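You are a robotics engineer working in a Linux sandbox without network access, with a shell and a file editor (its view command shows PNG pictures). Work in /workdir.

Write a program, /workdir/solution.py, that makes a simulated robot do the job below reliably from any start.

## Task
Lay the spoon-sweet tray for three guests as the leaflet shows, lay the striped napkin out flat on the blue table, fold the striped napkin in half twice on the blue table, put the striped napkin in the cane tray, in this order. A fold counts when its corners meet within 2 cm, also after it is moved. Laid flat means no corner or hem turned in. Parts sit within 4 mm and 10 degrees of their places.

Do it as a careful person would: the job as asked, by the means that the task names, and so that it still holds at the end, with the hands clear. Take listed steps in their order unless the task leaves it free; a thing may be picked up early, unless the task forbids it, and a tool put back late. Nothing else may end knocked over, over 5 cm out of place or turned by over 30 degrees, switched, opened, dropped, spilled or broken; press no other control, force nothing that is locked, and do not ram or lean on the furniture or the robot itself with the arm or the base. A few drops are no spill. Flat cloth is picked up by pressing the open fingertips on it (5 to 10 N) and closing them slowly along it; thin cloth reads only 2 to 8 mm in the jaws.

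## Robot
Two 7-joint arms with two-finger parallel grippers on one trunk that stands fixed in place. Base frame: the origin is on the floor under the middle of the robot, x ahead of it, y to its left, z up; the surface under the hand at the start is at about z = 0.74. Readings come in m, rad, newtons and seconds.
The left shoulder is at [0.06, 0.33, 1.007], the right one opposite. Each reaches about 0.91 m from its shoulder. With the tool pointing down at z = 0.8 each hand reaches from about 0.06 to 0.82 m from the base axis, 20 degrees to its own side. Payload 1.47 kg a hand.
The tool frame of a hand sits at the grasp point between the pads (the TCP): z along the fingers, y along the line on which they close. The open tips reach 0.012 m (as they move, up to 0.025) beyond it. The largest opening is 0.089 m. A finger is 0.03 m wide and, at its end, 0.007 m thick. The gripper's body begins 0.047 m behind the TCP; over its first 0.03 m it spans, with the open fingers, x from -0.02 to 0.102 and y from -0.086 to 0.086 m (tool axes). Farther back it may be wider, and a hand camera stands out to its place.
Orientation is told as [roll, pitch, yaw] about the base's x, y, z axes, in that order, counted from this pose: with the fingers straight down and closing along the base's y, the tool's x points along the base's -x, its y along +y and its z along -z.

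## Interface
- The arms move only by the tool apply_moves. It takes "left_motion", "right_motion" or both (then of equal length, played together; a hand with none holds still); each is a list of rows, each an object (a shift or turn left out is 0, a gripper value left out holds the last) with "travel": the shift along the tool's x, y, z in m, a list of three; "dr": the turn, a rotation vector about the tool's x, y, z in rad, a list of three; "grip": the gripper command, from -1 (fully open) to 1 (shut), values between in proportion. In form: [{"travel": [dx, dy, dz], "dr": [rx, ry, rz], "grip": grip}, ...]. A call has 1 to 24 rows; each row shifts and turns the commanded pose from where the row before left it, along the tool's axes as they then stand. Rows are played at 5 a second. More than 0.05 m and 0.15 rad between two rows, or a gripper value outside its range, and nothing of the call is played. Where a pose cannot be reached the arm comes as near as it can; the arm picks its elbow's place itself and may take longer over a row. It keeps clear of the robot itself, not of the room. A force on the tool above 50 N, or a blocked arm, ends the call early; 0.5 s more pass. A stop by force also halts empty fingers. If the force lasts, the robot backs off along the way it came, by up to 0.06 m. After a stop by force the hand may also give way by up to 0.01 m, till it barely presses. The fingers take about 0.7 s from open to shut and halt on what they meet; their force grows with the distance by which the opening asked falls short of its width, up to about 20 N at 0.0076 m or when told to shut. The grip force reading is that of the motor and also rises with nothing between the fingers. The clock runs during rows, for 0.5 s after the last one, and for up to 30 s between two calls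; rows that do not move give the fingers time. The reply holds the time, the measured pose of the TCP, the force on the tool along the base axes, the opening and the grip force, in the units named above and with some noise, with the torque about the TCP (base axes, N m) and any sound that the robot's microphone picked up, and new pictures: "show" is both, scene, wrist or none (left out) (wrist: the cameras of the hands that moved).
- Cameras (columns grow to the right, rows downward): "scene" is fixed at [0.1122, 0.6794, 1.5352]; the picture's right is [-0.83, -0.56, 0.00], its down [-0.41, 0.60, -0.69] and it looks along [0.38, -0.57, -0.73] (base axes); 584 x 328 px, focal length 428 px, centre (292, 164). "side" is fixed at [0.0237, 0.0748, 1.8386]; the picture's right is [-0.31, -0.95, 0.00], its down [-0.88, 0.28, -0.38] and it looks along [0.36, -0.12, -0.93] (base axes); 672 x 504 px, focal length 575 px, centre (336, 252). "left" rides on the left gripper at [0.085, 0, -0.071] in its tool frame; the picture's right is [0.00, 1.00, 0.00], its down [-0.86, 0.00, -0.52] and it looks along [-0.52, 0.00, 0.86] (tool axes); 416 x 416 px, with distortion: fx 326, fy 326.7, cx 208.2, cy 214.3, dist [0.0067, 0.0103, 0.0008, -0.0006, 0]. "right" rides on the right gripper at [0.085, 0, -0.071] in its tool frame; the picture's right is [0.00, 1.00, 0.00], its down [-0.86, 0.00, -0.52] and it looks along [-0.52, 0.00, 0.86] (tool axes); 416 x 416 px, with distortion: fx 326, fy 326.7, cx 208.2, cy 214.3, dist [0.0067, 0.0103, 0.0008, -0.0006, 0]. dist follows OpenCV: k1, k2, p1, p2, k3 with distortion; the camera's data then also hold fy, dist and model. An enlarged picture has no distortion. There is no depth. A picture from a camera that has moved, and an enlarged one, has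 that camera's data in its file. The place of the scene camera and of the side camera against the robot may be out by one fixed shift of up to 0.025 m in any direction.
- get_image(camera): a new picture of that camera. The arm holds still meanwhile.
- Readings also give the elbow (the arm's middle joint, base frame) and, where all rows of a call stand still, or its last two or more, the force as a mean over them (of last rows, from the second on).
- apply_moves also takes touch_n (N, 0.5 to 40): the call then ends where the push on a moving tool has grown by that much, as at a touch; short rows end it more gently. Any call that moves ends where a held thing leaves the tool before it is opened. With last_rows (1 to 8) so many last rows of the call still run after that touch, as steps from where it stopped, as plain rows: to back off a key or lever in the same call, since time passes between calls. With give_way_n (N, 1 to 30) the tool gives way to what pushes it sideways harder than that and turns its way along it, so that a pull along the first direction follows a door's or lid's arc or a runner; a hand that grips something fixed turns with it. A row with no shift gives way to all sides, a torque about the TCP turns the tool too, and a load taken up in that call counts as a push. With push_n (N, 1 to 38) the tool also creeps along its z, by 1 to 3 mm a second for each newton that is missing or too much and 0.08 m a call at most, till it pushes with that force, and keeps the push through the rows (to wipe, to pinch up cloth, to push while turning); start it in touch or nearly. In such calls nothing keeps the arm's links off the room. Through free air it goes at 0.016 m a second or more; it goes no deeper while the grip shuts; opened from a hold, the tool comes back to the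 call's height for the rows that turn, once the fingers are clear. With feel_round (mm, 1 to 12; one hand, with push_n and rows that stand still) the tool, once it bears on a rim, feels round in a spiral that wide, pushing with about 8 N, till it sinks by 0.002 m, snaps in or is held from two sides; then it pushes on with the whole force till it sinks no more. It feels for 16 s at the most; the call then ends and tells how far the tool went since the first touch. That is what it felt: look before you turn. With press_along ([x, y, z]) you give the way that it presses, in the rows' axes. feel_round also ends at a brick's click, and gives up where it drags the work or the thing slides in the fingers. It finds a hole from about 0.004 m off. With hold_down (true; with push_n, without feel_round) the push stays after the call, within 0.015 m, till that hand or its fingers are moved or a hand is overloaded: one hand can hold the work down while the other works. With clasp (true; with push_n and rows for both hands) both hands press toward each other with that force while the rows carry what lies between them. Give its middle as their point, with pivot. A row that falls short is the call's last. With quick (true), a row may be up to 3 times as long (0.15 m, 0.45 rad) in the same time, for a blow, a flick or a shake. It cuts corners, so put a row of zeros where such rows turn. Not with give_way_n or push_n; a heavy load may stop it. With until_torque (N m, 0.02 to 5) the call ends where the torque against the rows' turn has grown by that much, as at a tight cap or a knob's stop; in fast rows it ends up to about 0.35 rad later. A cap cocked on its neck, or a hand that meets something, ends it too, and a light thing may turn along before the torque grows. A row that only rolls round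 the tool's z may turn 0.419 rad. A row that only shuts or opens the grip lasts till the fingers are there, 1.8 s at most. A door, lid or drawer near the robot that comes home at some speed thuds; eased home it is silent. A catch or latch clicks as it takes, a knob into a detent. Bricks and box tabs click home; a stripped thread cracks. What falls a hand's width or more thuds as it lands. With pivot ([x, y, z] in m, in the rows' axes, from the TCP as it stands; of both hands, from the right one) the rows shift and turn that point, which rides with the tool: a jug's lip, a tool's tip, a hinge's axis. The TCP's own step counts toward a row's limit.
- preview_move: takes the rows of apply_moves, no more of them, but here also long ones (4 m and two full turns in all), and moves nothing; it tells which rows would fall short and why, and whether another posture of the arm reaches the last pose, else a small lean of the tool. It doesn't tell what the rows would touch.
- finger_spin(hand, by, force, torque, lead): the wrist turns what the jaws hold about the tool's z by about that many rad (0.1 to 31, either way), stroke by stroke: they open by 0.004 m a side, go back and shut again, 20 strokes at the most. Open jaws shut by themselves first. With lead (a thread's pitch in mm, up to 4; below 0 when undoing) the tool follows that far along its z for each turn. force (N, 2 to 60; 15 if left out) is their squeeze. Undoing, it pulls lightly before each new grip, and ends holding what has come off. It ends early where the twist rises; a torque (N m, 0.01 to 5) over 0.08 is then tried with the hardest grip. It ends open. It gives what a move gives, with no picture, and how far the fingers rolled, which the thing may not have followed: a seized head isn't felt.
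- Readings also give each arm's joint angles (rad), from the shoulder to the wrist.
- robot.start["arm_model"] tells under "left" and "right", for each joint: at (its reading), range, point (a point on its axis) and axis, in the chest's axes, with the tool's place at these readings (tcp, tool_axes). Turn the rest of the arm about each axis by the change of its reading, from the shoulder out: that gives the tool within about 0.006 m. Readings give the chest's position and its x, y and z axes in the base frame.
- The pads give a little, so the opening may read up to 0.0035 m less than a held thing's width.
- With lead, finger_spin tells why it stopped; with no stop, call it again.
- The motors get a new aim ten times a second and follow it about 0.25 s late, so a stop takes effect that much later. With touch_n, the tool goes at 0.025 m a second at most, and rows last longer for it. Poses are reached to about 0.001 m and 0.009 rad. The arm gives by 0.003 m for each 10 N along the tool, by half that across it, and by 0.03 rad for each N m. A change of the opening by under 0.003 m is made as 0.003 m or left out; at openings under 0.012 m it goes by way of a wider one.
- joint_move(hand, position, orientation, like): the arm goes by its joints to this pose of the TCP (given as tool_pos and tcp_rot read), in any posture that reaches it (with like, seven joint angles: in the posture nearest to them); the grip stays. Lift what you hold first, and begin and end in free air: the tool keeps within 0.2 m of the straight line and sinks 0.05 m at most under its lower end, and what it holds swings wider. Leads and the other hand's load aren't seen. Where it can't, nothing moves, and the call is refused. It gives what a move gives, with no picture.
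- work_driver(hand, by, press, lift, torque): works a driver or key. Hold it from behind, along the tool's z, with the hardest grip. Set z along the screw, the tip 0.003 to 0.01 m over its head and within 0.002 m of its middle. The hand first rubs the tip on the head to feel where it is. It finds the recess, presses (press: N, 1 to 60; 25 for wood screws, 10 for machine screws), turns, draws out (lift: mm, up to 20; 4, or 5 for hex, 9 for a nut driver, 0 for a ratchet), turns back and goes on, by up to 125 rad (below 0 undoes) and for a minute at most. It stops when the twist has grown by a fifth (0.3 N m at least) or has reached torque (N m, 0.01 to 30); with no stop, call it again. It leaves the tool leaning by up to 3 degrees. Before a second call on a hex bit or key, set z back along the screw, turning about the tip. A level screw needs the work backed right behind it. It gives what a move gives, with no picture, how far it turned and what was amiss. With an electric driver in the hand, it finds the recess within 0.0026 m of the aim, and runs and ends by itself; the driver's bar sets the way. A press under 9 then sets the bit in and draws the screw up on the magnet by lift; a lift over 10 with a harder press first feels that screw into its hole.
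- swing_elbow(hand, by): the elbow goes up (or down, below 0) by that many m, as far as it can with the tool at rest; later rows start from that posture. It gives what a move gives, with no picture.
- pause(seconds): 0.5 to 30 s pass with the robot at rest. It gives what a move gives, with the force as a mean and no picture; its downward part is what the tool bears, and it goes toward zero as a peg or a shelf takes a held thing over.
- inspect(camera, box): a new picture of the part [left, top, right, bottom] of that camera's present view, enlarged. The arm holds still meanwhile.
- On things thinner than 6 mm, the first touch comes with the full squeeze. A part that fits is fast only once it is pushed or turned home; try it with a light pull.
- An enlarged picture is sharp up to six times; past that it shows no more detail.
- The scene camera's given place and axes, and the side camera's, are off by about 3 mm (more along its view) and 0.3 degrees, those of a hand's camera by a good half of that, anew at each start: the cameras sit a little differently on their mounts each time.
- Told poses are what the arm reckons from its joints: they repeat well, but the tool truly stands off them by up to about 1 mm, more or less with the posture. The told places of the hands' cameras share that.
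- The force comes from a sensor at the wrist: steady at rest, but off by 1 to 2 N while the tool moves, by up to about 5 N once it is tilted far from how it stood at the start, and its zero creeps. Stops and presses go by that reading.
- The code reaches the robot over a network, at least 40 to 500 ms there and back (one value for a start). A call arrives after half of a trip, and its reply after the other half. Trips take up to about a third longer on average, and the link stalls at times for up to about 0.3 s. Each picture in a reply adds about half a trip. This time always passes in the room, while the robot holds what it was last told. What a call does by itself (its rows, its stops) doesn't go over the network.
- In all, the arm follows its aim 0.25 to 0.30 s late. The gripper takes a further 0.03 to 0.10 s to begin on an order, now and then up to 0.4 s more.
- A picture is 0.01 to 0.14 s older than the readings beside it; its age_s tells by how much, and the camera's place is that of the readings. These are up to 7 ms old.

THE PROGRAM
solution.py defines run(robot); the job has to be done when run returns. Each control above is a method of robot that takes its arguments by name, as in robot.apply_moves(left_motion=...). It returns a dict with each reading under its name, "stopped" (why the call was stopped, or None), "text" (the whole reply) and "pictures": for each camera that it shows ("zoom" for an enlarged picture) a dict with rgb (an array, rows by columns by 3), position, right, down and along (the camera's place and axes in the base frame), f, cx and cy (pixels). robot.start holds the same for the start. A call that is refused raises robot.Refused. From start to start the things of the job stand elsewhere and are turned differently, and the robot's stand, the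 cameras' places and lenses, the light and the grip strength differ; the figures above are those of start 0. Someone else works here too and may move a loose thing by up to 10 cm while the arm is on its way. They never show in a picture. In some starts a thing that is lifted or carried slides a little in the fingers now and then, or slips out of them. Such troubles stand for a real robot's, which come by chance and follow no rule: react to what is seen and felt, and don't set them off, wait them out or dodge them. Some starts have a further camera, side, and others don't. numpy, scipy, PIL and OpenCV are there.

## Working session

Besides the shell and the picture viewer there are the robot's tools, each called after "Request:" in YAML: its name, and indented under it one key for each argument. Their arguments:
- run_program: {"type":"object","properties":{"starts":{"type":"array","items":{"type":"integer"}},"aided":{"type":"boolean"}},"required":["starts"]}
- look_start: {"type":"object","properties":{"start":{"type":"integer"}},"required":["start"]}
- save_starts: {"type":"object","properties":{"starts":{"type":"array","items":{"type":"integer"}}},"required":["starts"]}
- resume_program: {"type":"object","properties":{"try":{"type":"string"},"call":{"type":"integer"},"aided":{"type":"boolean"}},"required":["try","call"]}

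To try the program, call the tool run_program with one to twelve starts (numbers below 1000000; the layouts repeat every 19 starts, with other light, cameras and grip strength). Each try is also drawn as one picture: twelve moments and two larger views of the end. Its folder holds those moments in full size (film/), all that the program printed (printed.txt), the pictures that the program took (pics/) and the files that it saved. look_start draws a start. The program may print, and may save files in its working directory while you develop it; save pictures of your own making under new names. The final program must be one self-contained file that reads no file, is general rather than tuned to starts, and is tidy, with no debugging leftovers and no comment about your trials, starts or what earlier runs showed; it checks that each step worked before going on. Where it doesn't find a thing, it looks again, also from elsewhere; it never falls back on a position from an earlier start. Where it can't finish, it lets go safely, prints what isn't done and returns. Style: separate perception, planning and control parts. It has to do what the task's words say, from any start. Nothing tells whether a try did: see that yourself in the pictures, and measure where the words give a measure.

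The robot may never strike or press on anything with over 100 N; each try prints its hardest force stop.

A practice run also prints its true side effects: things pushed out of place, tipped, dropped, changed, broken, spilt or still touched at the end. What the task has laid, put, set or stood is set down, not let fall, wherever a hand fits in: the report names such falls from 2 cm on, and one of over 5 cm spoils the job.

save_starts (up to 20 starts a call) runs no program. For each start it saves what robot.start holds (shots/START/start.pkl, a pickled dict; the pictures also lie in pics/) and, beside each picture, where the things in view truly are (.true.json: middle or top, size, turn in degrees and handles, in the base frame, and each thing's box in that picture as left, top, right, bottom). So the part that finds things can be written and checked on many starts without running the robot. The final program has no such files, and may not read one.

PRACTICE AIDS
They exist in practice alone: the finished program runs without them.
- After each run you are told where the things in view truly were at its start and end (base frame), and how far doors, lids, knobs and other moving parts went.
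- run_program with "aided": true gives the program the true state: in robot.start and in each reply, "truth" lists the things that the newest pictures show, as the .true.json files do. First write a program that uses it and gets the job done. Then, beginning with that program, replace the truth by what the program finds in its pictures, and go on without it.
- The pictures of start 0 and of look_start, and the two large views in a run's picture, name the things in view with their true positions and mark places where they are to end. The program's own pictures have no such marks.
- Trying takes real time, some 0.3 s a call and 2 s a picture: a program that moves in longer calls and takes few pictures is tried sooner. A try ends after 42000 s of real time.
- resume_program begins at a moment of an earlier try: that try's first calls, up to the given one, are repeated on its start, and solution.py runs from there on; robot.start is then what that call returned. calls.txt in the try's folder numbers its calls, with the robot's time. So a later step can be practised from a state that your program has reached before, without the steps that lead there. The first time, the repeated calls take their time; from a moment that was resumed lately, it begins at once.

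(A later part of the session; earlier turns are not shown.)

```bash
cd /workdir/dev; cat p1_geometry.py; sed -n 1,150p p2_perception.py; cat mock.py; cat lib.py
```

```text
"""Lays the spoon-sweet tray, then spreads, folds and stows the striped napkin."""
import copy
import itertools
from dataclasses import dataclass, field, replace

import cv2
import numpy as np
from scipy import ndimage, optimize
from scipy.spatial.transform import Rotation

# ======================================================================================
# Geometry
# ======================================================================================

TABLE_Z = 0.74
HANDS = ("left", "right")
SIDE = {"left": 1, "right": -1}
SHOULDER = {"left": np.array([0.06, 0.33, 1.007]), "right": np.array([0.06, -0.33, 1.007])}
STAND_FRONT, STAND_END = 0.162, -0.465
TOOL_DOWN = np.diag([-1.0, 1.0, -1.0])
CAMERA_AT = np.array([0.085, 0.0, -0.071])
CAMERA_PITCH = 0.543
MAX_OPENING = 0.0887
UP = np.array([0.0, 0.0, 1.0])


class Trouble(Exception):
    """A step that cannot be completed."""


def wrap(angle, period=2 * np.pi):
    return (angle + period / 2) % period - period / 2


def unit(v):
    v = np.asarray(v, float)
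    return v / max(np.linalg.norm(v), 1e-12)


def heading(angle):
    return np.array([np.cos(angle), np.sin(angle)])


def bearing(v):
    return float(np.arctan2(v[1], v[0]))


def turn2(angle):
    c, s = np.cos(angle), np.sin(angle)
    return np.array([[c, -s], [s, c]])


def dist(a, b):
    return float(np.linalg.norm(np.asarray(a, float) - np.asarray(b, float)))


def patch(xs, ys):
    return np.array(list(itertools.product(np.atleast_1d(xs), np.atleast_1d(ys))))


def lifted(xy, height):
    """Table points raised to a height over the table top."""
    xy = np.asarray(xy, float)[..., :2]
    z = np.broadcast_to(TABLE_Z + np.asarray(height, float), xy.shape[:-1])
    return np.concatenate([xy, z[..., None]], -1)


def rotation(vector):
    return cv2.Rodrigues(np.asarray(vector, float))[0]


class Pose:
    """A tool pose: place, turn about the vertical, and the way the fingers lean from straight down."""

    def __init__(self, p, yaw=0.0, lean=(0.0, 0.0)):
        self.p, self.yaw, self.lean = np.array(p, float), float(yaw), np.array(lean, float)
        self.R = rotation([self.lean[1], -self.lean[0], 0.0]) @ rotation([0.0, 0.0, self.yaw]) @ TOOL_DOWN

    @staticmethod
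    def from_axes(p, R, near_yaw):
        z = R[:, 2]
        lean = unit(z[:2]) * np.arctan2(np.hypot(z[0], z[1]), -z[2])
        upright = rotation([lean[1], -lean[0], 0.0]).T @ R @ TOOL_DOWN
        return Pose(p, near_yaw + wrap(bearing(upright[:, 0]) - near_yaw), lean)

    @property
    def xy(self):
        return self.p[:2]

    @property
    def height(self):
        return self.p[2] - TABLE_Z

    def at(self, p):
        return Pose(p, self.yaw, self.lean)

    def moved(self, xy=(0.0, 0.0), up=0.0):
        return self.at(self.p + [xy[0], xy[1], up])

    def at_height(self, height):
        return self.at(lifted(self.p, height))

    def mix(self, other, t):
        return Pose(self.p + (other.p - self.p) * t, self.yaw + (other.yaw - self.yaw) * t,
                    self.lean + (other.lean - self.lean) * t)


def arm_links(hand, pose):
    """With the elbow up: the wrist's place from the shoulder, and the ways of the forearm and of the link after it."""
    z = pose.R[:, 2]
    flange = pose.p - 0.247 * z - SHOULDER[hand]
    out = unit([flange[0], flange[1], 0.0])
    link = unit(out - (out @ z) * z)
    for _ in range(4):
        wrist = flange - 0.076 * link
        span = np.linalg.norm(wrist)
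        ahead = wrist / span
        upward = unit(UP - ahead[2] * ahead)
        dip = np.arccos(np.clip((0.3512 ** 2 + span ** 2 - 0.2977 ** 2) / (2 * 0.3512 * span), -1, 1)) + 0.2225
        forearm = np.cos(dip) * ahead - np.sin(dip) * upward
        link = unit(forearm - (forearm @ z) * z)
    return wrist, forearm, link


def arm_posture(hand, pose):
    """The distance from shoulder to wrist, the wrist's bend, and the tool's turn on the wrist."""
    wrist, forearm, link = arm_links(hand, pose)
    bend = np.arccos(np.clip(forearm @ pose.R[:, 2], -1, 1)) * np.sign(link[:2] @ wrist[:2])
    turn = np.arctan2(link @ -pose.R[:, 1], link @ -pose.R[:, 0]) % (2 * np.pi)
    return np.linalg.norm(wrist), bend, turn


def arms_apart(poses):
    """The room between the two arms, from the shoulders to the hands' cameras."""
    points, radii = [], np.array([0.115, 0.1, 0.09] + [0.055] * 7 + [0.05, 0.045, 0.025])
    for hand in HANDS:
        pose, (wrist, forearm, _) = poses[hand], arm_links(hand, poses[hand])
        points.append(np.vstack([SHOULDER[hand] + np.outer((0.0, 0.33, 0.66), wrist - 0.28 * forearm),
                                 SHOULDER[hand] + wrist - np.outer((0.28, 0.21, 0.14, 0.07, 0.0), forearm),
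                                 pose.p - np.outer((0.247, 0.18, 0.12, 0.07), pose.R[:, 2]), pose.p + pose.R @ CAMERA_AT]))
    return (np.linalg.norm(points[0][:, None] - points[1], axis=-1) - radii[:, None] - radii).min()


def reach_margin(hand, pose):
    """Positive where the arm takes the pose with room to spare; roughly in metres."""
    span, bend, turn = arm_posture(hand, pose)
    return min(0.638 - span, span - 0.165, 0.1 * (bend - 0.2), 0.1 * (np.pi - 0.2 - abs(turn - np.pi)))


def wound(hand, pose):
    """The same pose, with its yaw counted on the branch that the wrist's last joint can follow."""
    ahead = bearing(pose.p - 0.2 * pose.R[:, 2] - SHOULDER[hand])
    near = ahead + arm_posture(hand, pose)[2]
    return Pose(pose.p, near + wrap(pose.yaw - near), pose.lean)


def viewing_pose(target, distance, yaw, slant, row=0.0):
    """The tool pose whose camera sees a point from that distance, `slant` off the vertical toward `yaw`,
    `row` rad above the picture's middle."""
    pose = Pose([0, 0, 0], yaw, heading(yaw) * (slant + row - CAMERA_PITCH))
    sight = np.append(heading(yaw) * np.sin(slant), -np.cos(slant))
    return pose.at(np.asarray(target, float) - distance * sight - pose.R @ CAMERA_AT)


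def tip_length(opening):
    """How far the fingertips reach beyond the TCP."""
    return float(np.interp(opening, [0.0, 0.02, 0.04, 0.05, 0.062, 0.075, MAX_OPENING],
                           [0.0248, 0.025, 0.024, 0.0228, 0.0208, 0.0175, 0.012]))


# ======================================================================================
# Perception
# ======================================================================================

BRIGHTNESS = np.array([1.0, 1.0, 1.0]) / 3
WARMTH = np.array([1.0, 0.0, -1.0])
TABLE_TINT = np.array([-0.27, 0.0, 0.03])


class View:
    """A hand camera's picture in log colours, with the table's colour as zero.
    `tint` stands in for that colour where the picture shows too little of the table."""

    def __init__(self, picture, hand, tool, opening, mount, tint=TABLE_TINT):
        self.picture, self.hand, self.tool = picture, hand, tool
        self.remount(mount)
        rgb = np.log(picture["rgb"].astype(np.float32) + 8)
        self.clear = np.ones(rgb.shape[:2], np.uint8)
        for side in (-1, 1):
            self.hide(tool.p + finger_corners(opening, side) @ tool.R.T)
        teal = rgb[..., 1] - rgb[..., 0]
        blue = (teal > 0.08) & (rgb[..., 2] - rgb[..., 0] > -0.08) & (self.clear > 0)
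        if blue.sum() > 2000:
            table = np.median(rgb[blue & (teal > np.percentile(teal[blue], 75) - 0.08)], 0)
        else:
            table = np.median(rgb[..., 1]) + tint
        self.colour, self.tint = (rgb - table).astype(np.float32), table - table[1]

    def remount(self, mount):
        """Corrects the told camera place by a shift and a turn in the camera's own axes."""
        told = np.array([self.picture[axis] for axis in ("right", "down", "along")]).T
        self.eye = np.array(self.picture["position"]) + told @ mount[:3]
        self.axes = told @ rotation(mount[3:])

    def project(self, points):
        """Pixel columns and rows of points; far outside the picture for points behind the camera."""
        p = self.picture
        local = (np.asarray(points, float) - self.eye) @ self.axes
        depth = np.maximum(local[..., 2], 1e-3)
        x, y = local[..., 0] / depth, local[..., 1] / depth
        k1, k2, p1, p2, _ = p.get("dist", np.zeros(5))
        r2 = np.minimum(x * x + y * y, 1.5)
        gain = 1 + k1 * r2 + k2 * r2 * r2
        x, y = x * gain + 2 * p1 * x * y + p2 * (r2 + 2 * x * x), y * gain + p1 * (r2 + 2 * y * y) + 2 * p2 * x * y
        uv = np.stack([p["cx"] + p["f"] * x, p["cy"] + p.get("fy", p["f"]) * y], -1) - 0.5
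        return np.where(local[..., 2:] > 1e-3, np.clip(uv, -5000, 5000), -5000)

    def square_round(self, points):
        """A square part of the picture that holds these points, as left, top, right and bottom."""
        uv, size = self.project(points), min(self.clear.shape)
        side = int(min(np.ptp(uv, axis=0).max() + 8, size))
        low = np.clip((uv.min(0) + uv.max(0) - side) / 2, 0, size - side).astype(int)
        return [*low.tolist(), *(low + side).tolist()]

    def hide(self, corners):
        """Marks the part of the picture that a body with these corners covers."""
        corners = corners[(corners - self.eye) @ self.axes[:, 2] > 0.01]
        if len(corners) > 2:
            cv2.fillConvexPoly(self.clear, cv2.convexHull(self.project(corners).round().astype(np.int32)), 0)

    def without(self, things):
        """The same view with all that these things cover hidden."""
        view = copy.copy(self)
        view.clear = self.clear.copy()
        for thing in things:
            view.hide(thing.corners(0.002))
        return view

    def sees(self, points):
        """The share of these points that is in sight."""
        return self.sample(np.reshape(points, (1, -1, 3)))[1].mean()

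    def sample(self, points):
        """Colours at a two-dimensional array of points, and where they are in sight."""
        uv = self.project(points).astype(np.float32)
        colour = cv2.remap(self.colour, uv, None, cv2.INTER_LINEAR, borderMode=cv2.BORDER_REPLICATE)
        return colour, cv2.remap(self.clear, uv, None, cv2.INTER_NEAREST) > 0


def finger_corners(opening, side):
    tip = tip_length(opening)
    return np.array([[x, side * (opening / 2 + y), tip - z] for x in (-0.017, 0.017)
                     for y, z in ((-0.001, -0.002), (0.009, -0.002), (-0.001, 0.045), (0.03, 0.045))])


@dataclass
class Edge:
    """A level edge of a thing, in the thing's frame. `contrast` weighs the colours so that they rise outward.
    An edge that tops a `wall` is sharp only where that wall faces away from the camera."""
    points: np.ndarray
    normals: np.ndarray
    contrast: np.ndarray
    height: float
    wall: bool = False


def rings(circles, contrast, height, count=32):
    normals = heading(np.arange(count) * 2 * np.pi / count).T
    return Edge(np.vstack([np.array([x, y]) + r * normals for x, y, r in circles]),
                np.tile(normals, (len(circles), 1)), np.array(contrast), height)


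def frames(centres, half, contrast, height, spacing, wall=False):
    points, normals = [], []
    for centre, axis, side in itertools.product(centres, (0, 1), (-1, 1)):
        normal = side * np.eye(2)[axis]
        count = max(2, round(2 * half[1 - axis] / spacing))
        for along in np.linspace(-1, 1, count + 2)[1:-1] * half[1 - axis]:
            points.append(np.array(centre) + normal * half[axis] + np.eye(2)[1 - axis] * along)
            normals.append(normal)
    return Edge(np.array(points), np.array(normals), np.array(contrast), height, wall)


def lines(stretches, contrast, height):
    """An edge of straight stretches, each with its middle, its normal and half of its length."""
    points = [np.add(middle, turn2(np.pi / 2) @ normal * along) for middle, normal, half in stretches
              for along in np.linspace(-half, half, 8)]
    return Edge(np.array(points), np.repeat([normal for _, normal, _ in stretches], 8, 0), np.array(contrast), height)


@dataclass(eq=False)
class Kind:
    """What one kind of thing looks like, and the room it takes: a box with rounded corners."""
    name: str
    half: tuple
    radius: float
    height: float
    warmth: tuple = (0.0, 0.0)
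    least_match: float = 0.5
    period: float = 0.0
    edges: list = field(default_factory=list)


@dataclass(eq=False)
class Thing:
    kind: Kind
    xy: np.ndarray
    yaw: float = 0.0
    lift: float = 0.0
    score: float = 0.0

    def outward(self, points):
        """Points of the thing's frame in the base frame."""
        return self.xy + np.asarray(points) @ turn2(self.yaw).T

    def inward(self, points):
        return (np.asarray(points)[..., :2] - self.xy) @ turn2(self.yaw)

# kinematic stand-in, only to catch exceptions
import sys; sys.path.insert(0,'/workdir/dev')
from t5 import *
import lib
class Mock:
    class Refused(Exception): pass
    def __init__(s,v):
        s.start=dict(v.picture['readings']); s.r=dict(s.start); s.v=v; s.n=0; s.floor=0.026; s.held=0.002; s.calls=[]
    def put(s,h,p,R):
        s.r[h+'_tool_pos']=list(p); s.r[h+'_tcp_rot']=list(Rotation.from_matrix(R@TOOL_DOWN).as_euler('xyz'))
        P=Pose.from_axes(p,R,0); j=list(s.r[h+'_joint angles']); j[6]=(arm_posture(h,P)[2]-np.pi)*SIDE[h]; j[2]=0; s.r[h+'_joint angles']=j
    def apply_moves(s,touch_n=None,**kw):
        s.n+=1; s.r=dict(s.r,stopped=None,text=''); L=set()
        for h in HANDS:
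            rows=kw.get(h+'_motion')
            if rows is None: continue
            assert 1<=len(rows)<=24; L.add(len(rows))
            p=np.array(s.r[h+'_tool_pos']); R=Rotation.from_euler('xyz',s.r[h+'_tcp_rot']).as_matrix()@TOOL_DOWN
            for r in rows:
                t=np.array(r.get('travel',[0,0,0])); d=np.array(r.get('dr',[0,0,0.])); assert np.linalg.norm(t)<=0.05 and np.linalg.norm(d)<=0.15 and abs(r.get('grip',0))<=1 and len(t)==3,r
                p=p+R@t; R=R@rotation(d)
                if 'grip' in r: s.r[h+'_width']=max((1-r['grip'])/2*MAX_OPENING,s.held); s.r[h+'_grip_force']=20*(r['grip']>0.95)
                if touch_n and p[2]-TABLE_Z<s.floor: p[2]=TABLE_Z+s.floor; s.r['stopped']='as was asked'; break
            s.put(h,p,R); s.calls.append((h,Pose.from_axes(p,R,0),reach_margin(h,Pose.from_axes(p,R,0))))
        assert len(L)==1
        return s.r
    def get_image(s,camera): return {'pictures':{camera:s.v.picture}}
    def pause(s,**k): return s.r
    swing_elbow=joint_move=pause
def setup(d,n):
    for l in open(d+'/log.txt'):
        if l.startswith('SITE'): x=[float(a) for a in re.findall(r'-?\d+\.\d*',l)]; site=Thing(NAPKIN,np.array(x[:2]),x[2])
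    v=load(f'{d}/c{n:03d}.pkl'); t=[t for t in v.truth if t['name']=='striped napkin'][0]
    S=scene_of(d); S.loose=[]; S.seated=[(k,p) for k in (JAR,GLASS,DISH) for p in POCKETS[k.name]]; S.forks_in_block=[]; S.forks_in_rack=list(SLOTS)
    O=[q for q in S.solids() if q is not S.basket]; pv=plan_pivot(site,O); S.basket.xy=S.basket.xy+plan_shift(S.basket,site,pv,S.table,O)
    B=Bench(Mock(v)); B.scene=S; F=NapkinFolder(B,lambda:None); F.basket_home=S.basket.xy+0.1; F.basket_aside=S.basket.xy.copy(); F.site=site; F.pivot=pv; F.spine=0.0; c=Cloth([v],Grid.around(t['centre'][:2],0.28,0.001),S); F.view=lambda:c
< truncated lines 355-369 >
...ambda cloth,h: replace(h(cloth),xy=scooping_place(F.scene.table)-0.026*heading(SCOOP_YAW),inward=SCOOP_YAW); attempt(F.fold_across,c); print(F.spines,min(m for h,p,m in F.arms.robot.calls))
    F.find_basket=lambda: F.bench.look('right'); F.arms.robot.held=0.004; F.scene.refresh=lambda *a,**k: True
    c2=setup(d,431)[1]; F.view=lambda:c2; attempt(F.stow,c2)
    F.spines=[0,1.57]; F.arms.robot.held=0.0; attempt(F.stow,c2)
    F.arms.robot.held=0.004; g=F.fetch.__globals__; _s=g['stripes_in']; g['stripes_in']=lambda v,s: Thing(NAPKIN,s.basket.xy); attempt(F.fetch); g['stripes_in']=_s
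    attempt(F.slide_basket,F.scene.basket.xy+0.05)
    F.bench.calibrated=set(HANDS); F.plan_room(); attempt(F.make_room); print('ok')
import glob,pickle,sys,os
_src=''.join(open(f).read() for f in sorted(glob.glob('/workdir/dev/p[0-9]*.py'),key=lambda f:f.replace('_','0')))
def note(*a): print(*a)
exec(compile(_src,'src','exec'))
np.set_printoptions(precision=4,suppress=True,linewidth=200)
def load(f,mount=np.zeros(6)):
    p=pickle.load(open(f,'rb')); h=p['camera']
    class R: start=p['readings']
    A=Arms(R); v=View(p,h,A.pose(h),A.opening(h),mount); v.file=f; v.truth=p['truth']; return v
def views(d,mount=np.zeros(6)): return [load(f,mount) for f in sorted(glob.glob(f'/workdir/runs/{d}/c*.pkl'))]
def known(V,name):
    o={}
    for v in V:
        for t in v.truth or []:
            if t['name']==name and 'centre' in t: o[tuple(t['centre'])]=t
    return list(o.values())
def montage(T,cols,out='/workdir/v/a.png'):
    T=list(T)
    while len(T)%cols: T.append(T[0]*0)
    cv2.imwrite(out,np.vstack([np.hstack(T[i:i+cols]) for i in range(0,len(T),cols)])[...,::-1])
def plane(v,o,a,b,ha,hb,res,step=0.01,grid=0.3):
    S,T=np.meshgrid(np.arange(-ha,ha,res),np.arange(hb,-hb,-res))
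    uv=v.project(np.array(o)+S[...,None]*np.array(a)+T[...,None]*np.array(b)).astype(np.float32)
    im=cv2.remap(v.picture['rgb'],uv,None,cv2.INTER_CUBIC); ov=im.copy()
    for k in range(-40,41):
        u=int(round((k*step+ha)/res)); w=int(round((hb-k*step)/res)); col=(255,0,0) if k==0 else (255,255,0) if k%5==0 else (255,255,255)
        cv2.line(ov,(u,0),(u,5000),col,1); cv2.line(ov,(0,w),(5000,w),col,1)
    return cv2.addWeighted(im,1-grid,ov,grid,0)
def overlay(v,things,scale=1.0,label=''):
    im=v.picture['rgb'].copy(); im[v.clear==0]=(im[v.clear==0]*0.6+(0,0,60)).astype(np.uint8); im=cv2.resize(im,None,fx=scale,fy=scale,interpolation=cv2.INTER_CUBIC if scale>=1 else cv2.INTER_AREA)
    for t in things:
        (pts,nrm,h,rays),n=sight_edges(v,t,0.002); r=misfit(v,(pts,nrm,h,rays),t)
        for e in t.kind.edges:
            P=t.outward(e.points); N=e.normals@turn2(t.yaw).T; H=t.lift+e.height
            for u in v.project(lifted(P,H)): cv2.circle(im,tuple(((u+0.5)*scale).astype(int).tolist()),1,(255,0,0),-1)
        for u,a in zip(v.project(lifted(t.outward(pts),h+t.lift)),r): cv2.circle(im,tuple(((u+0.5)*scale).astype(int).tolist()),1,(0,255,0) if abs(a)<1.5 else (255,255,0),-1)
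    cv2.putText(im,v.file.split('/')[-1][:-4]+' '+label,(4,14),0,0.45,(255,255,0),1)
    return im
def refreshes(d,pat='*'):
    out=[]
    for f in sorted(glob.glob(f'/workdir/runs/{d}/f[0-9]*_{pat}.pk')):
        r=pickle.load(open(f,'rb')); v=load(f'/workdir/runs/{d}/c{r["n"]:03d}.pkl'); v.eye,v.axes=r['eye'],r['axes']
        m=copy.copy(v); m.clear=np.unpackbits(r['clear'])[:416*416].reshape(416,416); r['v'],r['m']=v,m; r['chain']=v.picture['chain']; out.append(r)
    return out
KINDS={k.name:k for k in (TRAY,JAR,GLASS,DISH,BLOCK,BASKET)}
```

```bash
cd /workdir/dev; cat p3_planning.py | sed -n 1,125p; cat t108.py; cat t106.py; cat t103.py; cat t105.py; cat s.py
```

```text
# ======================================================================================
# Planning
# ======================================================================================

PARKED = {"left": Pose([0.25, 0.62, 1.10], 4.1), "right": Pose([0.25, -0.62, 1.10], 2.2)}
EASY_REACH = {"left": np.array([0.46, 0.25]), "right": np.array([0.46, -0.25])}
SHARED_REACH = np.array([0.35, 0.15])
SURVEY_SPOTS = {"left": [(0.38, 0.32), (0.38, 0.08), (0.62, 0.08), (0.84, 0.14), (0.62, 0.32), (0.62, 0.55), (0.38, 0.55)],
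                "right": [(0.38, -0.45), (0.62, -0.45), (0.62, -0.18), (0.38, -0.18)]}
TILTS = (0.0, -0.2, 0.2, -0.4, 0.4, -0.55)
TILT_COST = 5.0


@dataclass
class Grip:
    """How a kind is held: its width, the room left on each side before and after, and how high the fingertips are."""
    width: float
    room_before: float
    room_after: float
    tips_at: float

    def opening(self, room):
        return self.width + 2 * room

    def holds(self, opening):
        return abs(opening - self.width + 0.0015) < 0.004


GRIPS = {"jar": Grip(0.049, 0.008, 0.004, 0.032), "glass": Grip(0.0475, 0.008, 0.004, 0.047),
         "dish": Grip(0.058, 0.007, 0.003, 0.018), "fork": Grip(0.0105, 0.01, 0.007, 0.072),
         "fallen jar": Grip(0.049, 0.012, 0.006, 0.009), "fallen glass": Grip(0.045, 0.016, 0.006, 0.009)}
RIGHTING_LEANS = (0.95, -0.6)


def hand_points(opening):
    """Points on the outside of fingers, gripper, camera and wrist, in the tool's frame."""
    tip = tip_length(opening)
    points = [(x, side * min(opening / 2 + out, 0.086), tip - back) for side in (-1, 1) for x in (-0.015, 0, 0.015)
              for out, back in ((0, 0), (0.007, 0), (0.013, 0.01), (0.013, 0.025), (0.014, 0.04),
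                                (0.022, 0.052), (0.034, 0.064), (0.048, 0.078))]
    points += [(x, y, -0.047) for x in (-0.022, 0, 0.022) for y in np.linspace(-0.05, 0.05, 5)]
    points += [(x, y, z) for x, z in ((-0.046, -0.07), (0.068, -0.06), (0.09, -0.052), (0.103, -0.075))
               for y in (-0.018, 0, 0.018)]
    points += [(*(0.055 * heading(angle)), z) for angle in np.arange(8) * np.pi / 4 for z in (-0.11, -0.17, -0.24)]
    return np.array(points)


def clearance(poses, body, solids):
    """For each pose, the least distance from points that ride with the tool to the solids."""
    points = np.array([pose.p + body @ pose.R.T for pose in poses])
    least = np.full(len(poses), 1.0)
    for solid in solids:
        if solid.gap(np.array([pose.xy for pose in poses])).min() > 0.2:
            continue
        gap, over = solid.gap(points), points[..., 2] - TABLE_Z - solid.lift - solid.kind.height
        apart = np.hypot(np.maximum(gap, 0), np.maximum(over, 0)) + np.minimum(np.maximum(gap, over), 0)
        least = np.minimum(least, apart.min(1))
    return least


def apart_from(solids, thing):
    """The solids without the thing itself, what it stands on, and the forks in its row."""
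    return [solid for solid in solids if solid.gap(thing.xy) > (0.05 if solid.kind is thing.kind is FORK else 0)]


def room_alone(hand, pose):
    """The margin of a pose that one hand takes while the other is parked."""
    margin = reach_margin(hand, pose)
    return min(margin, arms_apart({**PARKED, hand: pose}) - 0.036) if margin > 0 and SIDE[hand] * pose.p[1] < 0 else margin


def grasp_pose(thing, yaw, tilt):
    grip = GRIPS[thing.kind.name]
    rise = (tip_length(grip.width) if abs(tilt) < 0.3 or grip.tips_at < 0.02 else 0.018) * np.cos(tilt)
    rise += 0.015 * abs(np.sin(tilt)) * (grip.tips_at < 0.02)
    return Pose(lifted(thing.xy, thing.lift + grip.tips_at + rise), yaw, heading(yaw) * tilt)


def best_grasp(hand, thing, tilt, room, solids):
    """The cheapest way to have the open jaws around a thing, and its cost."""
    yaws = thing.yaw + np.arange(0, 2 * np.pi, np.pi if thing.kind.period else np.pi / 36)
    poses = [grasp_pose(thing, yaw, tilt) for yaw in yaws]
    reach = np.array([min(room_alone(hand, pose), room_alone(hand, pose.moved(up=0.11))) for pose in poses])
    clear = clearance(poses, hand_points(GRIPS[thing.kind.name].opening(room)), apart_from(solids, thing))
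    twist = np.array([abs(arm_posture(hand, pose)[2] - np.pi) for pose in poses])
    in_row = [solid.xy - thing.xy for solid in solids if solid.kind is thing.kind is FORK and dist(solid.xy, thing.xy) < 0.06]
    hidden = np.array([any(offset @ heading(yaw) < -0.01 for offset in in_row) for yaw in yaws])
    cost = (2e4 * np.maximum(0.015 - clear, 0) ** 2 + 50 * (clear < 0.001) + 40 * np.maximum(0.03 - reach, 0)
            + 1000 * (reach < 0) + 0.1 * twist + TILT_COST * abs(tilt) + 2 * hidden)
    return poses[cost.argmin()], cost.min()


@dataclass
class Transfer:
    hand: str
    tilt: float
    pick: Pose
    place: Pose
    cost: float


def plan_transfer(part, goal, solids, hands=HANDS):
    """Chooses the hand, its tilt, and how it stands at a part and at the part's goal."""
    grip, plans = GRIPS[part.kind.name], []
    for tilt in TILTS:
        if plans and min(plan.cost for plan in plans) < 2 * TILT_COST * abs(tilt):
            continue
        for hand in hands:
            pick, pick_cost = best_grasp(hand, part, tilt, grip.room_before, solids)
            place, place_cost = best_grasp(hand, goal, tilt, grip.room_after, apart_from(solids, part))
            plans.append(Transfer(hand, tilt, pick, place, pick_cost + place_cost + 0.3 * (hand == "right")))
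    return min(plans, key=lambda plan: plan.cost)


def plan_route(hand, start, goal, body, solids, margin=0.02):
    """Poses that lead up, across and down, no higher than the things in between ask for."""
    goal = wound(hand, goal)
    count = int(max(dist(start.xy, goal.xy) / 0.02, abs(goal.yaw - start.yaw) / 0.2)) + 2
    line = [start.mix(goal, t) for t in np.linspace(0, 1, count)]
    nearest = min(0.26, *(dist(pose.xy, SHOULDER[hand][:2]) for pose in (start, goal)))
    for i, pose in enumerate(line):
        out = pose.xy - SHOULDER[hand][:2]
        line[i] = pose.moved(unit(out) * max(nearest - np.linalg.norm(out), 0))
from t107 import *
import re,judge
ENDS={}
judge.judge=lambda n,*a: ENDS.__setitem__(n,np.array(a[-1])/1000)
exec(open('j%s.py'%sys.argv[1]).read())
T=[]
for s,C in ENDS.items():
    F=sorted(glob.glob(f'/workdir/runs/{sys.argv[1]}_start{s}/pics/*.png'),key=lambda f:int(f.split('/')[-1].split('_')[0])); Z=[i for i,f in enumerate(F) if 'zoom' in f]; z=Z[-1]
    p=pic(F[z]); im=p['rgb']; warm=(im[...,2].astype(int)-im[...,0]>10).astype(np.uint8); n,l=cv2.connectedComponents(warm); m=l==l[im.shape[0]//2,im.shape[1]//2]; ys,xs=np.nonzero(m); k=abs(ys-im.shape[0]/2)<70; y=ys[k][xs[k].argmin()]
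    a=cv2.resize(im[y-50:y+50,:100],(260,260),interpolation=cv2.INTER_CUBIC); cv2.putText(a,'%d x%d'%(s,len(Z)),(4,14),0,.5,(0,255,255),1)
    best=None
    for f in F[z+3:]:
        p=pic(f)
        if 'right' in f and abs(p['position'][2]-1.07)<.02 and p['position'][1]<-.1: best=p
    u=(np.arange(260)-130)*.00025; c=C.mean(0); P=np.stack([c[0]-u[:,None]+0*u,c[1]-u[None]+0*u[:,None],np.full((260,260),.75)],-1)
    uv=proj(best,P); b=cv2.remap(best['rgb'],uv,None,cv2.INTER_CUBIC)
    for k in np.argsort(C[:,2]):
        q=proj(best,C[k]); i,j=np.unravel_index(np.linalg.norm(uv-q,axis=-1).argmin(),(260,260)); cv2.circle(b,(int(j),int(i)),2,(0,200,0),-1); cv2.putText(b,'%.0f'%(1000*C[k,2]-745),(int(j)+3,int(i)),0,.35,(120,0,0),1)
    cv2.putText(b,'E%.0f'%(1000*np.linalg.norm(C[:,None]-C,axis=-1).max()),(4,14),0,.5,(0,0,0),1); T+=[a,b]
cv2.imwrite('/workdir/v/a.png',np.vstack([np.hstack(T[i:i+6]) for i in range(0,len(T),6)]))
# sides of twice-folded napkins against E
from t103 import *
import re,lib
lib.note=lambda *a:0
for d in sorted(glob.glob('/workdir/runs/076*')):
    flag=False
    for l in open(d+'/log.txt'):
        if l.startswith('SNAP shut1'): flag=True
        elif flag and l.startswith('SNAP view'):
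            flag=False; n=int(l.split()[2]); c,v,inward,C=case('076',int(d[-3:]),n,1)
            fr,ou=(np.sort(np.linalg.norm(f-np.roll(f,1,0),axis=1)) for f in (c.frame(),c.corners()))
            print(d[-3:],n,'E%2.0f'%(1000*max(dist(a,b) for a in C for b in C)),np.round(1000*np.maximum(fr,ou)),c.lies_folded(2))
# top-face test on twice-folded zooms
import re
from lib import *
from t5 import scene_of
def mount_of(d):
    l=[l for l in open(d+'/log.txt') if l.startswith('mount right')]
    return np.array([float(x) for x in re.search(r'\[(.*?)\]',l[-1]).group(1).split()])/1000 if l else np.zeros(6)
CASES=[('074',336,609,1),('074',347,599,1),('074',325,607,1),('074',353,513,1),('074',356,568,1),('074',340,744,1),('074',320,503,1),('074',333,620,1),('074',338,429,1),('074',329,607,1),('074',327,526,1),('074',347,431,1),
 ('072',322,561,0),('072',312,439,0),('072',321,455,0),('072',326,621,0),('072',328,522,0),('072',312,587,0),('072',311,711,0),('072',324,512,0),('072',334,537,0),('072',316,435,0)]
def case(r,s,n,z):
    d=f'/workdir/runs/{r}_start{s}'; m=mount_of(d); v=load(f'{d}/c{n:03d}.pkl',m); t=[t for t in v.truth if t['name']=='striped napkin'][0]; C=np.array(t['own_corners'])
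    S=scene_of(d); S2=copy.copy(S); B=[Thing(BASKET,np.array(q['centre'][:2]),np.radians(q['yaw'])) for q in v.truth if q['name']=='cane tray' and 'centre' in q]; S2.solids=lambda:B
    c=Cloth([v],Grid.around(t['centre'][:2],0.125,0.001),S2)
    return c,load(f'{d}/c{n+z:03d}.pkl',m),c.diagonal(bearing(c.centre-C.mean(0)[:2])),C

if __name__=='__main__':
    T=[]
    for k in CASES+[('074',327,644,1),('074',325,743,1),('074',356,722,1),('074',336,609,0),('074',347,599,0),('074',340,744,0)]:
        c,v,inward,C=case(*k); b=c.box(); o=b.corners()[:,:2]; o=o[(o@heading(inward)).argmin()]
        u=np.arange(-0.005,0.155,0.0005); U=np.stack(np.meshgrid(u,u,indexing='ij'),-1); P=o+U@turn2(inward-np.pi/4).T
        col,seen=v.sample(lifted(P,0.005)); red=col@REDNESS; dep=c.grid.read(c.inside,P); ins=dep>0.002
        face=(dep>0.006)&(U.min(-1)>0.012)&seen; R=red>0.8
        best=None
        for a in np.r_[np.arange(-.12,.121,.01),np.pi/2+np.arange(-.12,.121,.01)]:
            t=U[face&R]@heading(a); z=np.exp(2j*np.pi*t/0.0485).mean()
            if best is None or abs(z)>abs(best[0]): best=z,a
        z,a=best; ph=np.angle(z)/2/np.pi*0.0485%0.0485; off=np.abs(wrap(U@heading(a)-ph,0.0485))
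        err=np.where(R,off-0.0065,0.0065-off)*face
        first=0.026+(ph-0.026)%0.0485; spine=np.percentile((U@heading(a))[dep>0],99)+0.001-first
        g=col[...,0]; beige=(dep>0.003)&~ndimage.binary_dilation(red>0.62,iterations=2); sh=(g-np.median(g[beige]))*beige
        near=np.linalg.norm(U,axis=-1); sm=ndimage.gaussian_filter(sh,2); zone=(near<0.04)&(near>0.01)
        sm4=ndimage.gaussian_filter(sh,5)
        print(k[1],k[3],'E%2.0f'%(1000*max(dist(a,b) for a in C for b in C)),'a%.2f'%a,'misfit>2/3/4: %4.0f %4.0f %4.0f'%tuple((err>e).sum()/4 for e in (.002,.003,.004)),'first %.0f spine %.0f'%(1000*first,1000*spine),
          'dark %.2f %.2f area %3.0f %3.0f'%(sm[zone].min(),sm4[zone].min(),(sm[zone]<-0.15).sum()/4,(sm[zone]<-0.25).sum()/4),'all %.2f'%sm4[face].min(),np.round(2000*b.kind.half))
        im=np.clip(128+300*sh,0,255)[...,None].repeat(3,-1).astype(np.uint8); im[~beige]=(90,40,40); im[R]=(200,40,40); im[~ins]=(30,60,90); im=cv2.resize(im[:100,:100],(200,200))
        for p in C: cv2.circle(im,tuple((((p[:2]-o)@turn2(inward-np.pi/4)+0.005)/0.00025).astype(int)[::-1].tolist()),2,(0,255,0),-1)
        cv2.putText(im,'%d E%.0f'%(k[1],1000*max(dist(a,b) for a in C for b in C)),(90,190),0,0.45,(255,255,0),1); T.append(im)
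    montage(T[:21],7)
# fold-2 table: variant, reach of the layers, E, detector
import sys,glob,re
for d in sorted(sum((glob.glob('/workdir/runs/'+a) for a in sys.argv[1:]),[])):
    var='';row=None
    for l in open(d+'/log.txt'):
        w=l.split()
        if w[0]=='VARIANT': var='s%s t%s'%(w[2],w[4])
        if l.startswith('SNAP shut1'):
            R=[[int(x) for x in re.findall(r'-?\d+',c)[:3]] for c in l.split(None,3)[3].split('|')]
            row=[d[-3:],var,'reach',' '.join('%3d'%r[0] for r in sorted(R) if r[0]>-100),w[-1]]
        elif row and l.startswith('SNAP view'):
            m=re.search(r'box (\[.*?\]) d (\d+)(?: T \S+ \[(.*?)\] z (\[.*\]))?',l); print('\n',*row,'#'+w[2],m.group(1),'d'+m.group(2),'E%d'%max(map(int,m.group(3).split(','))),m.group(4),end=' '); row=None
        elif w[0]=='SMOOTH': print(*w[2:],'OK' if float(w[2])<.003 and max(-float(w[4]),float(w[5]))<.145 else 'REJ',end=' ')
        elif l.startswith('SNAP laid'): print('laid',w[2],w[4],end='')
# compact story of each run: s.py 'NNN*' [all]
import sys,glob,re
for d in sorted(glob.glob('/workdir/runs/'+sys.argv[1])):
    out=[]; n=t=0; folded=False
    for l in open(d+'/log.txt'):
        l=l.rstrip(); m=re.match(r'  #(\d+) (?:t\d+/(\d+))?',l)
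        if m:
            n=int(m[1]); t=int(m[2] or t); continue
        w=l.split()
        if l.startswith('SNAP view'):
            m=re.search(r'share (\S+) box \[(.*?)\] d (-?\d+)(?: T \S+ \[(.*?)\] z \[(.*?)\])?',l); D=sorted(map(int,m[4].split(','))) if m[4] else None
            if folded: out.append('[%s:%s d%s %s]'%(w[2],'x'.join(m[2].split()),m[3],'' if not D else 'E%d'%D[-1] if D[-1]<100 else 'e%d,%d'%(D[0],D[1])))
            else: out.append(m[1][1:] if float(m[1])<0.94 else '%s(d%s)'%(m[1].lstrip('0'),m[3]))
        elif w[0] in('TUG','SPAN','WIPE','FLIP'): out.append({'TUG':'t','SPAN':'S','WIPE':'w','FLIP':'FLIP'}[w[0]]); folded=False
        elif w[0]=='TURN': out.append('>' if float(w[-1])>-0.005 else '>NO')
        elif w[0]=='FOLD': out.append('\n   FOLD#%d@%dm'%(n,t/60)); folded=True
        elif w[0]=='SCOOP': out.append('sc'+w[1])
        elif w[0]=='STOW': out.append('STOW%.0f'%(1000*float(w[-1])))
        elif l.startswith('SNAP laid'): out.append(' '.join(w[1:-1]))
        elif w[0] in('SETBACK','TROUBLE','Traceback'): out.append('<#%d %s>'%(n,l[:45] if w[0]!='SETBACK' else l[8:40]))
        elif l.startswith(('ALL DONE','NAPKIN DONE','TRAY DONE')): out.append('%s-DONE#%d@%dm'%(w[0],n,t/60)); folded=False
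    print(d[-3:],'L%d'%(int(d.split('start')[1])%19),' '.join(out))
```

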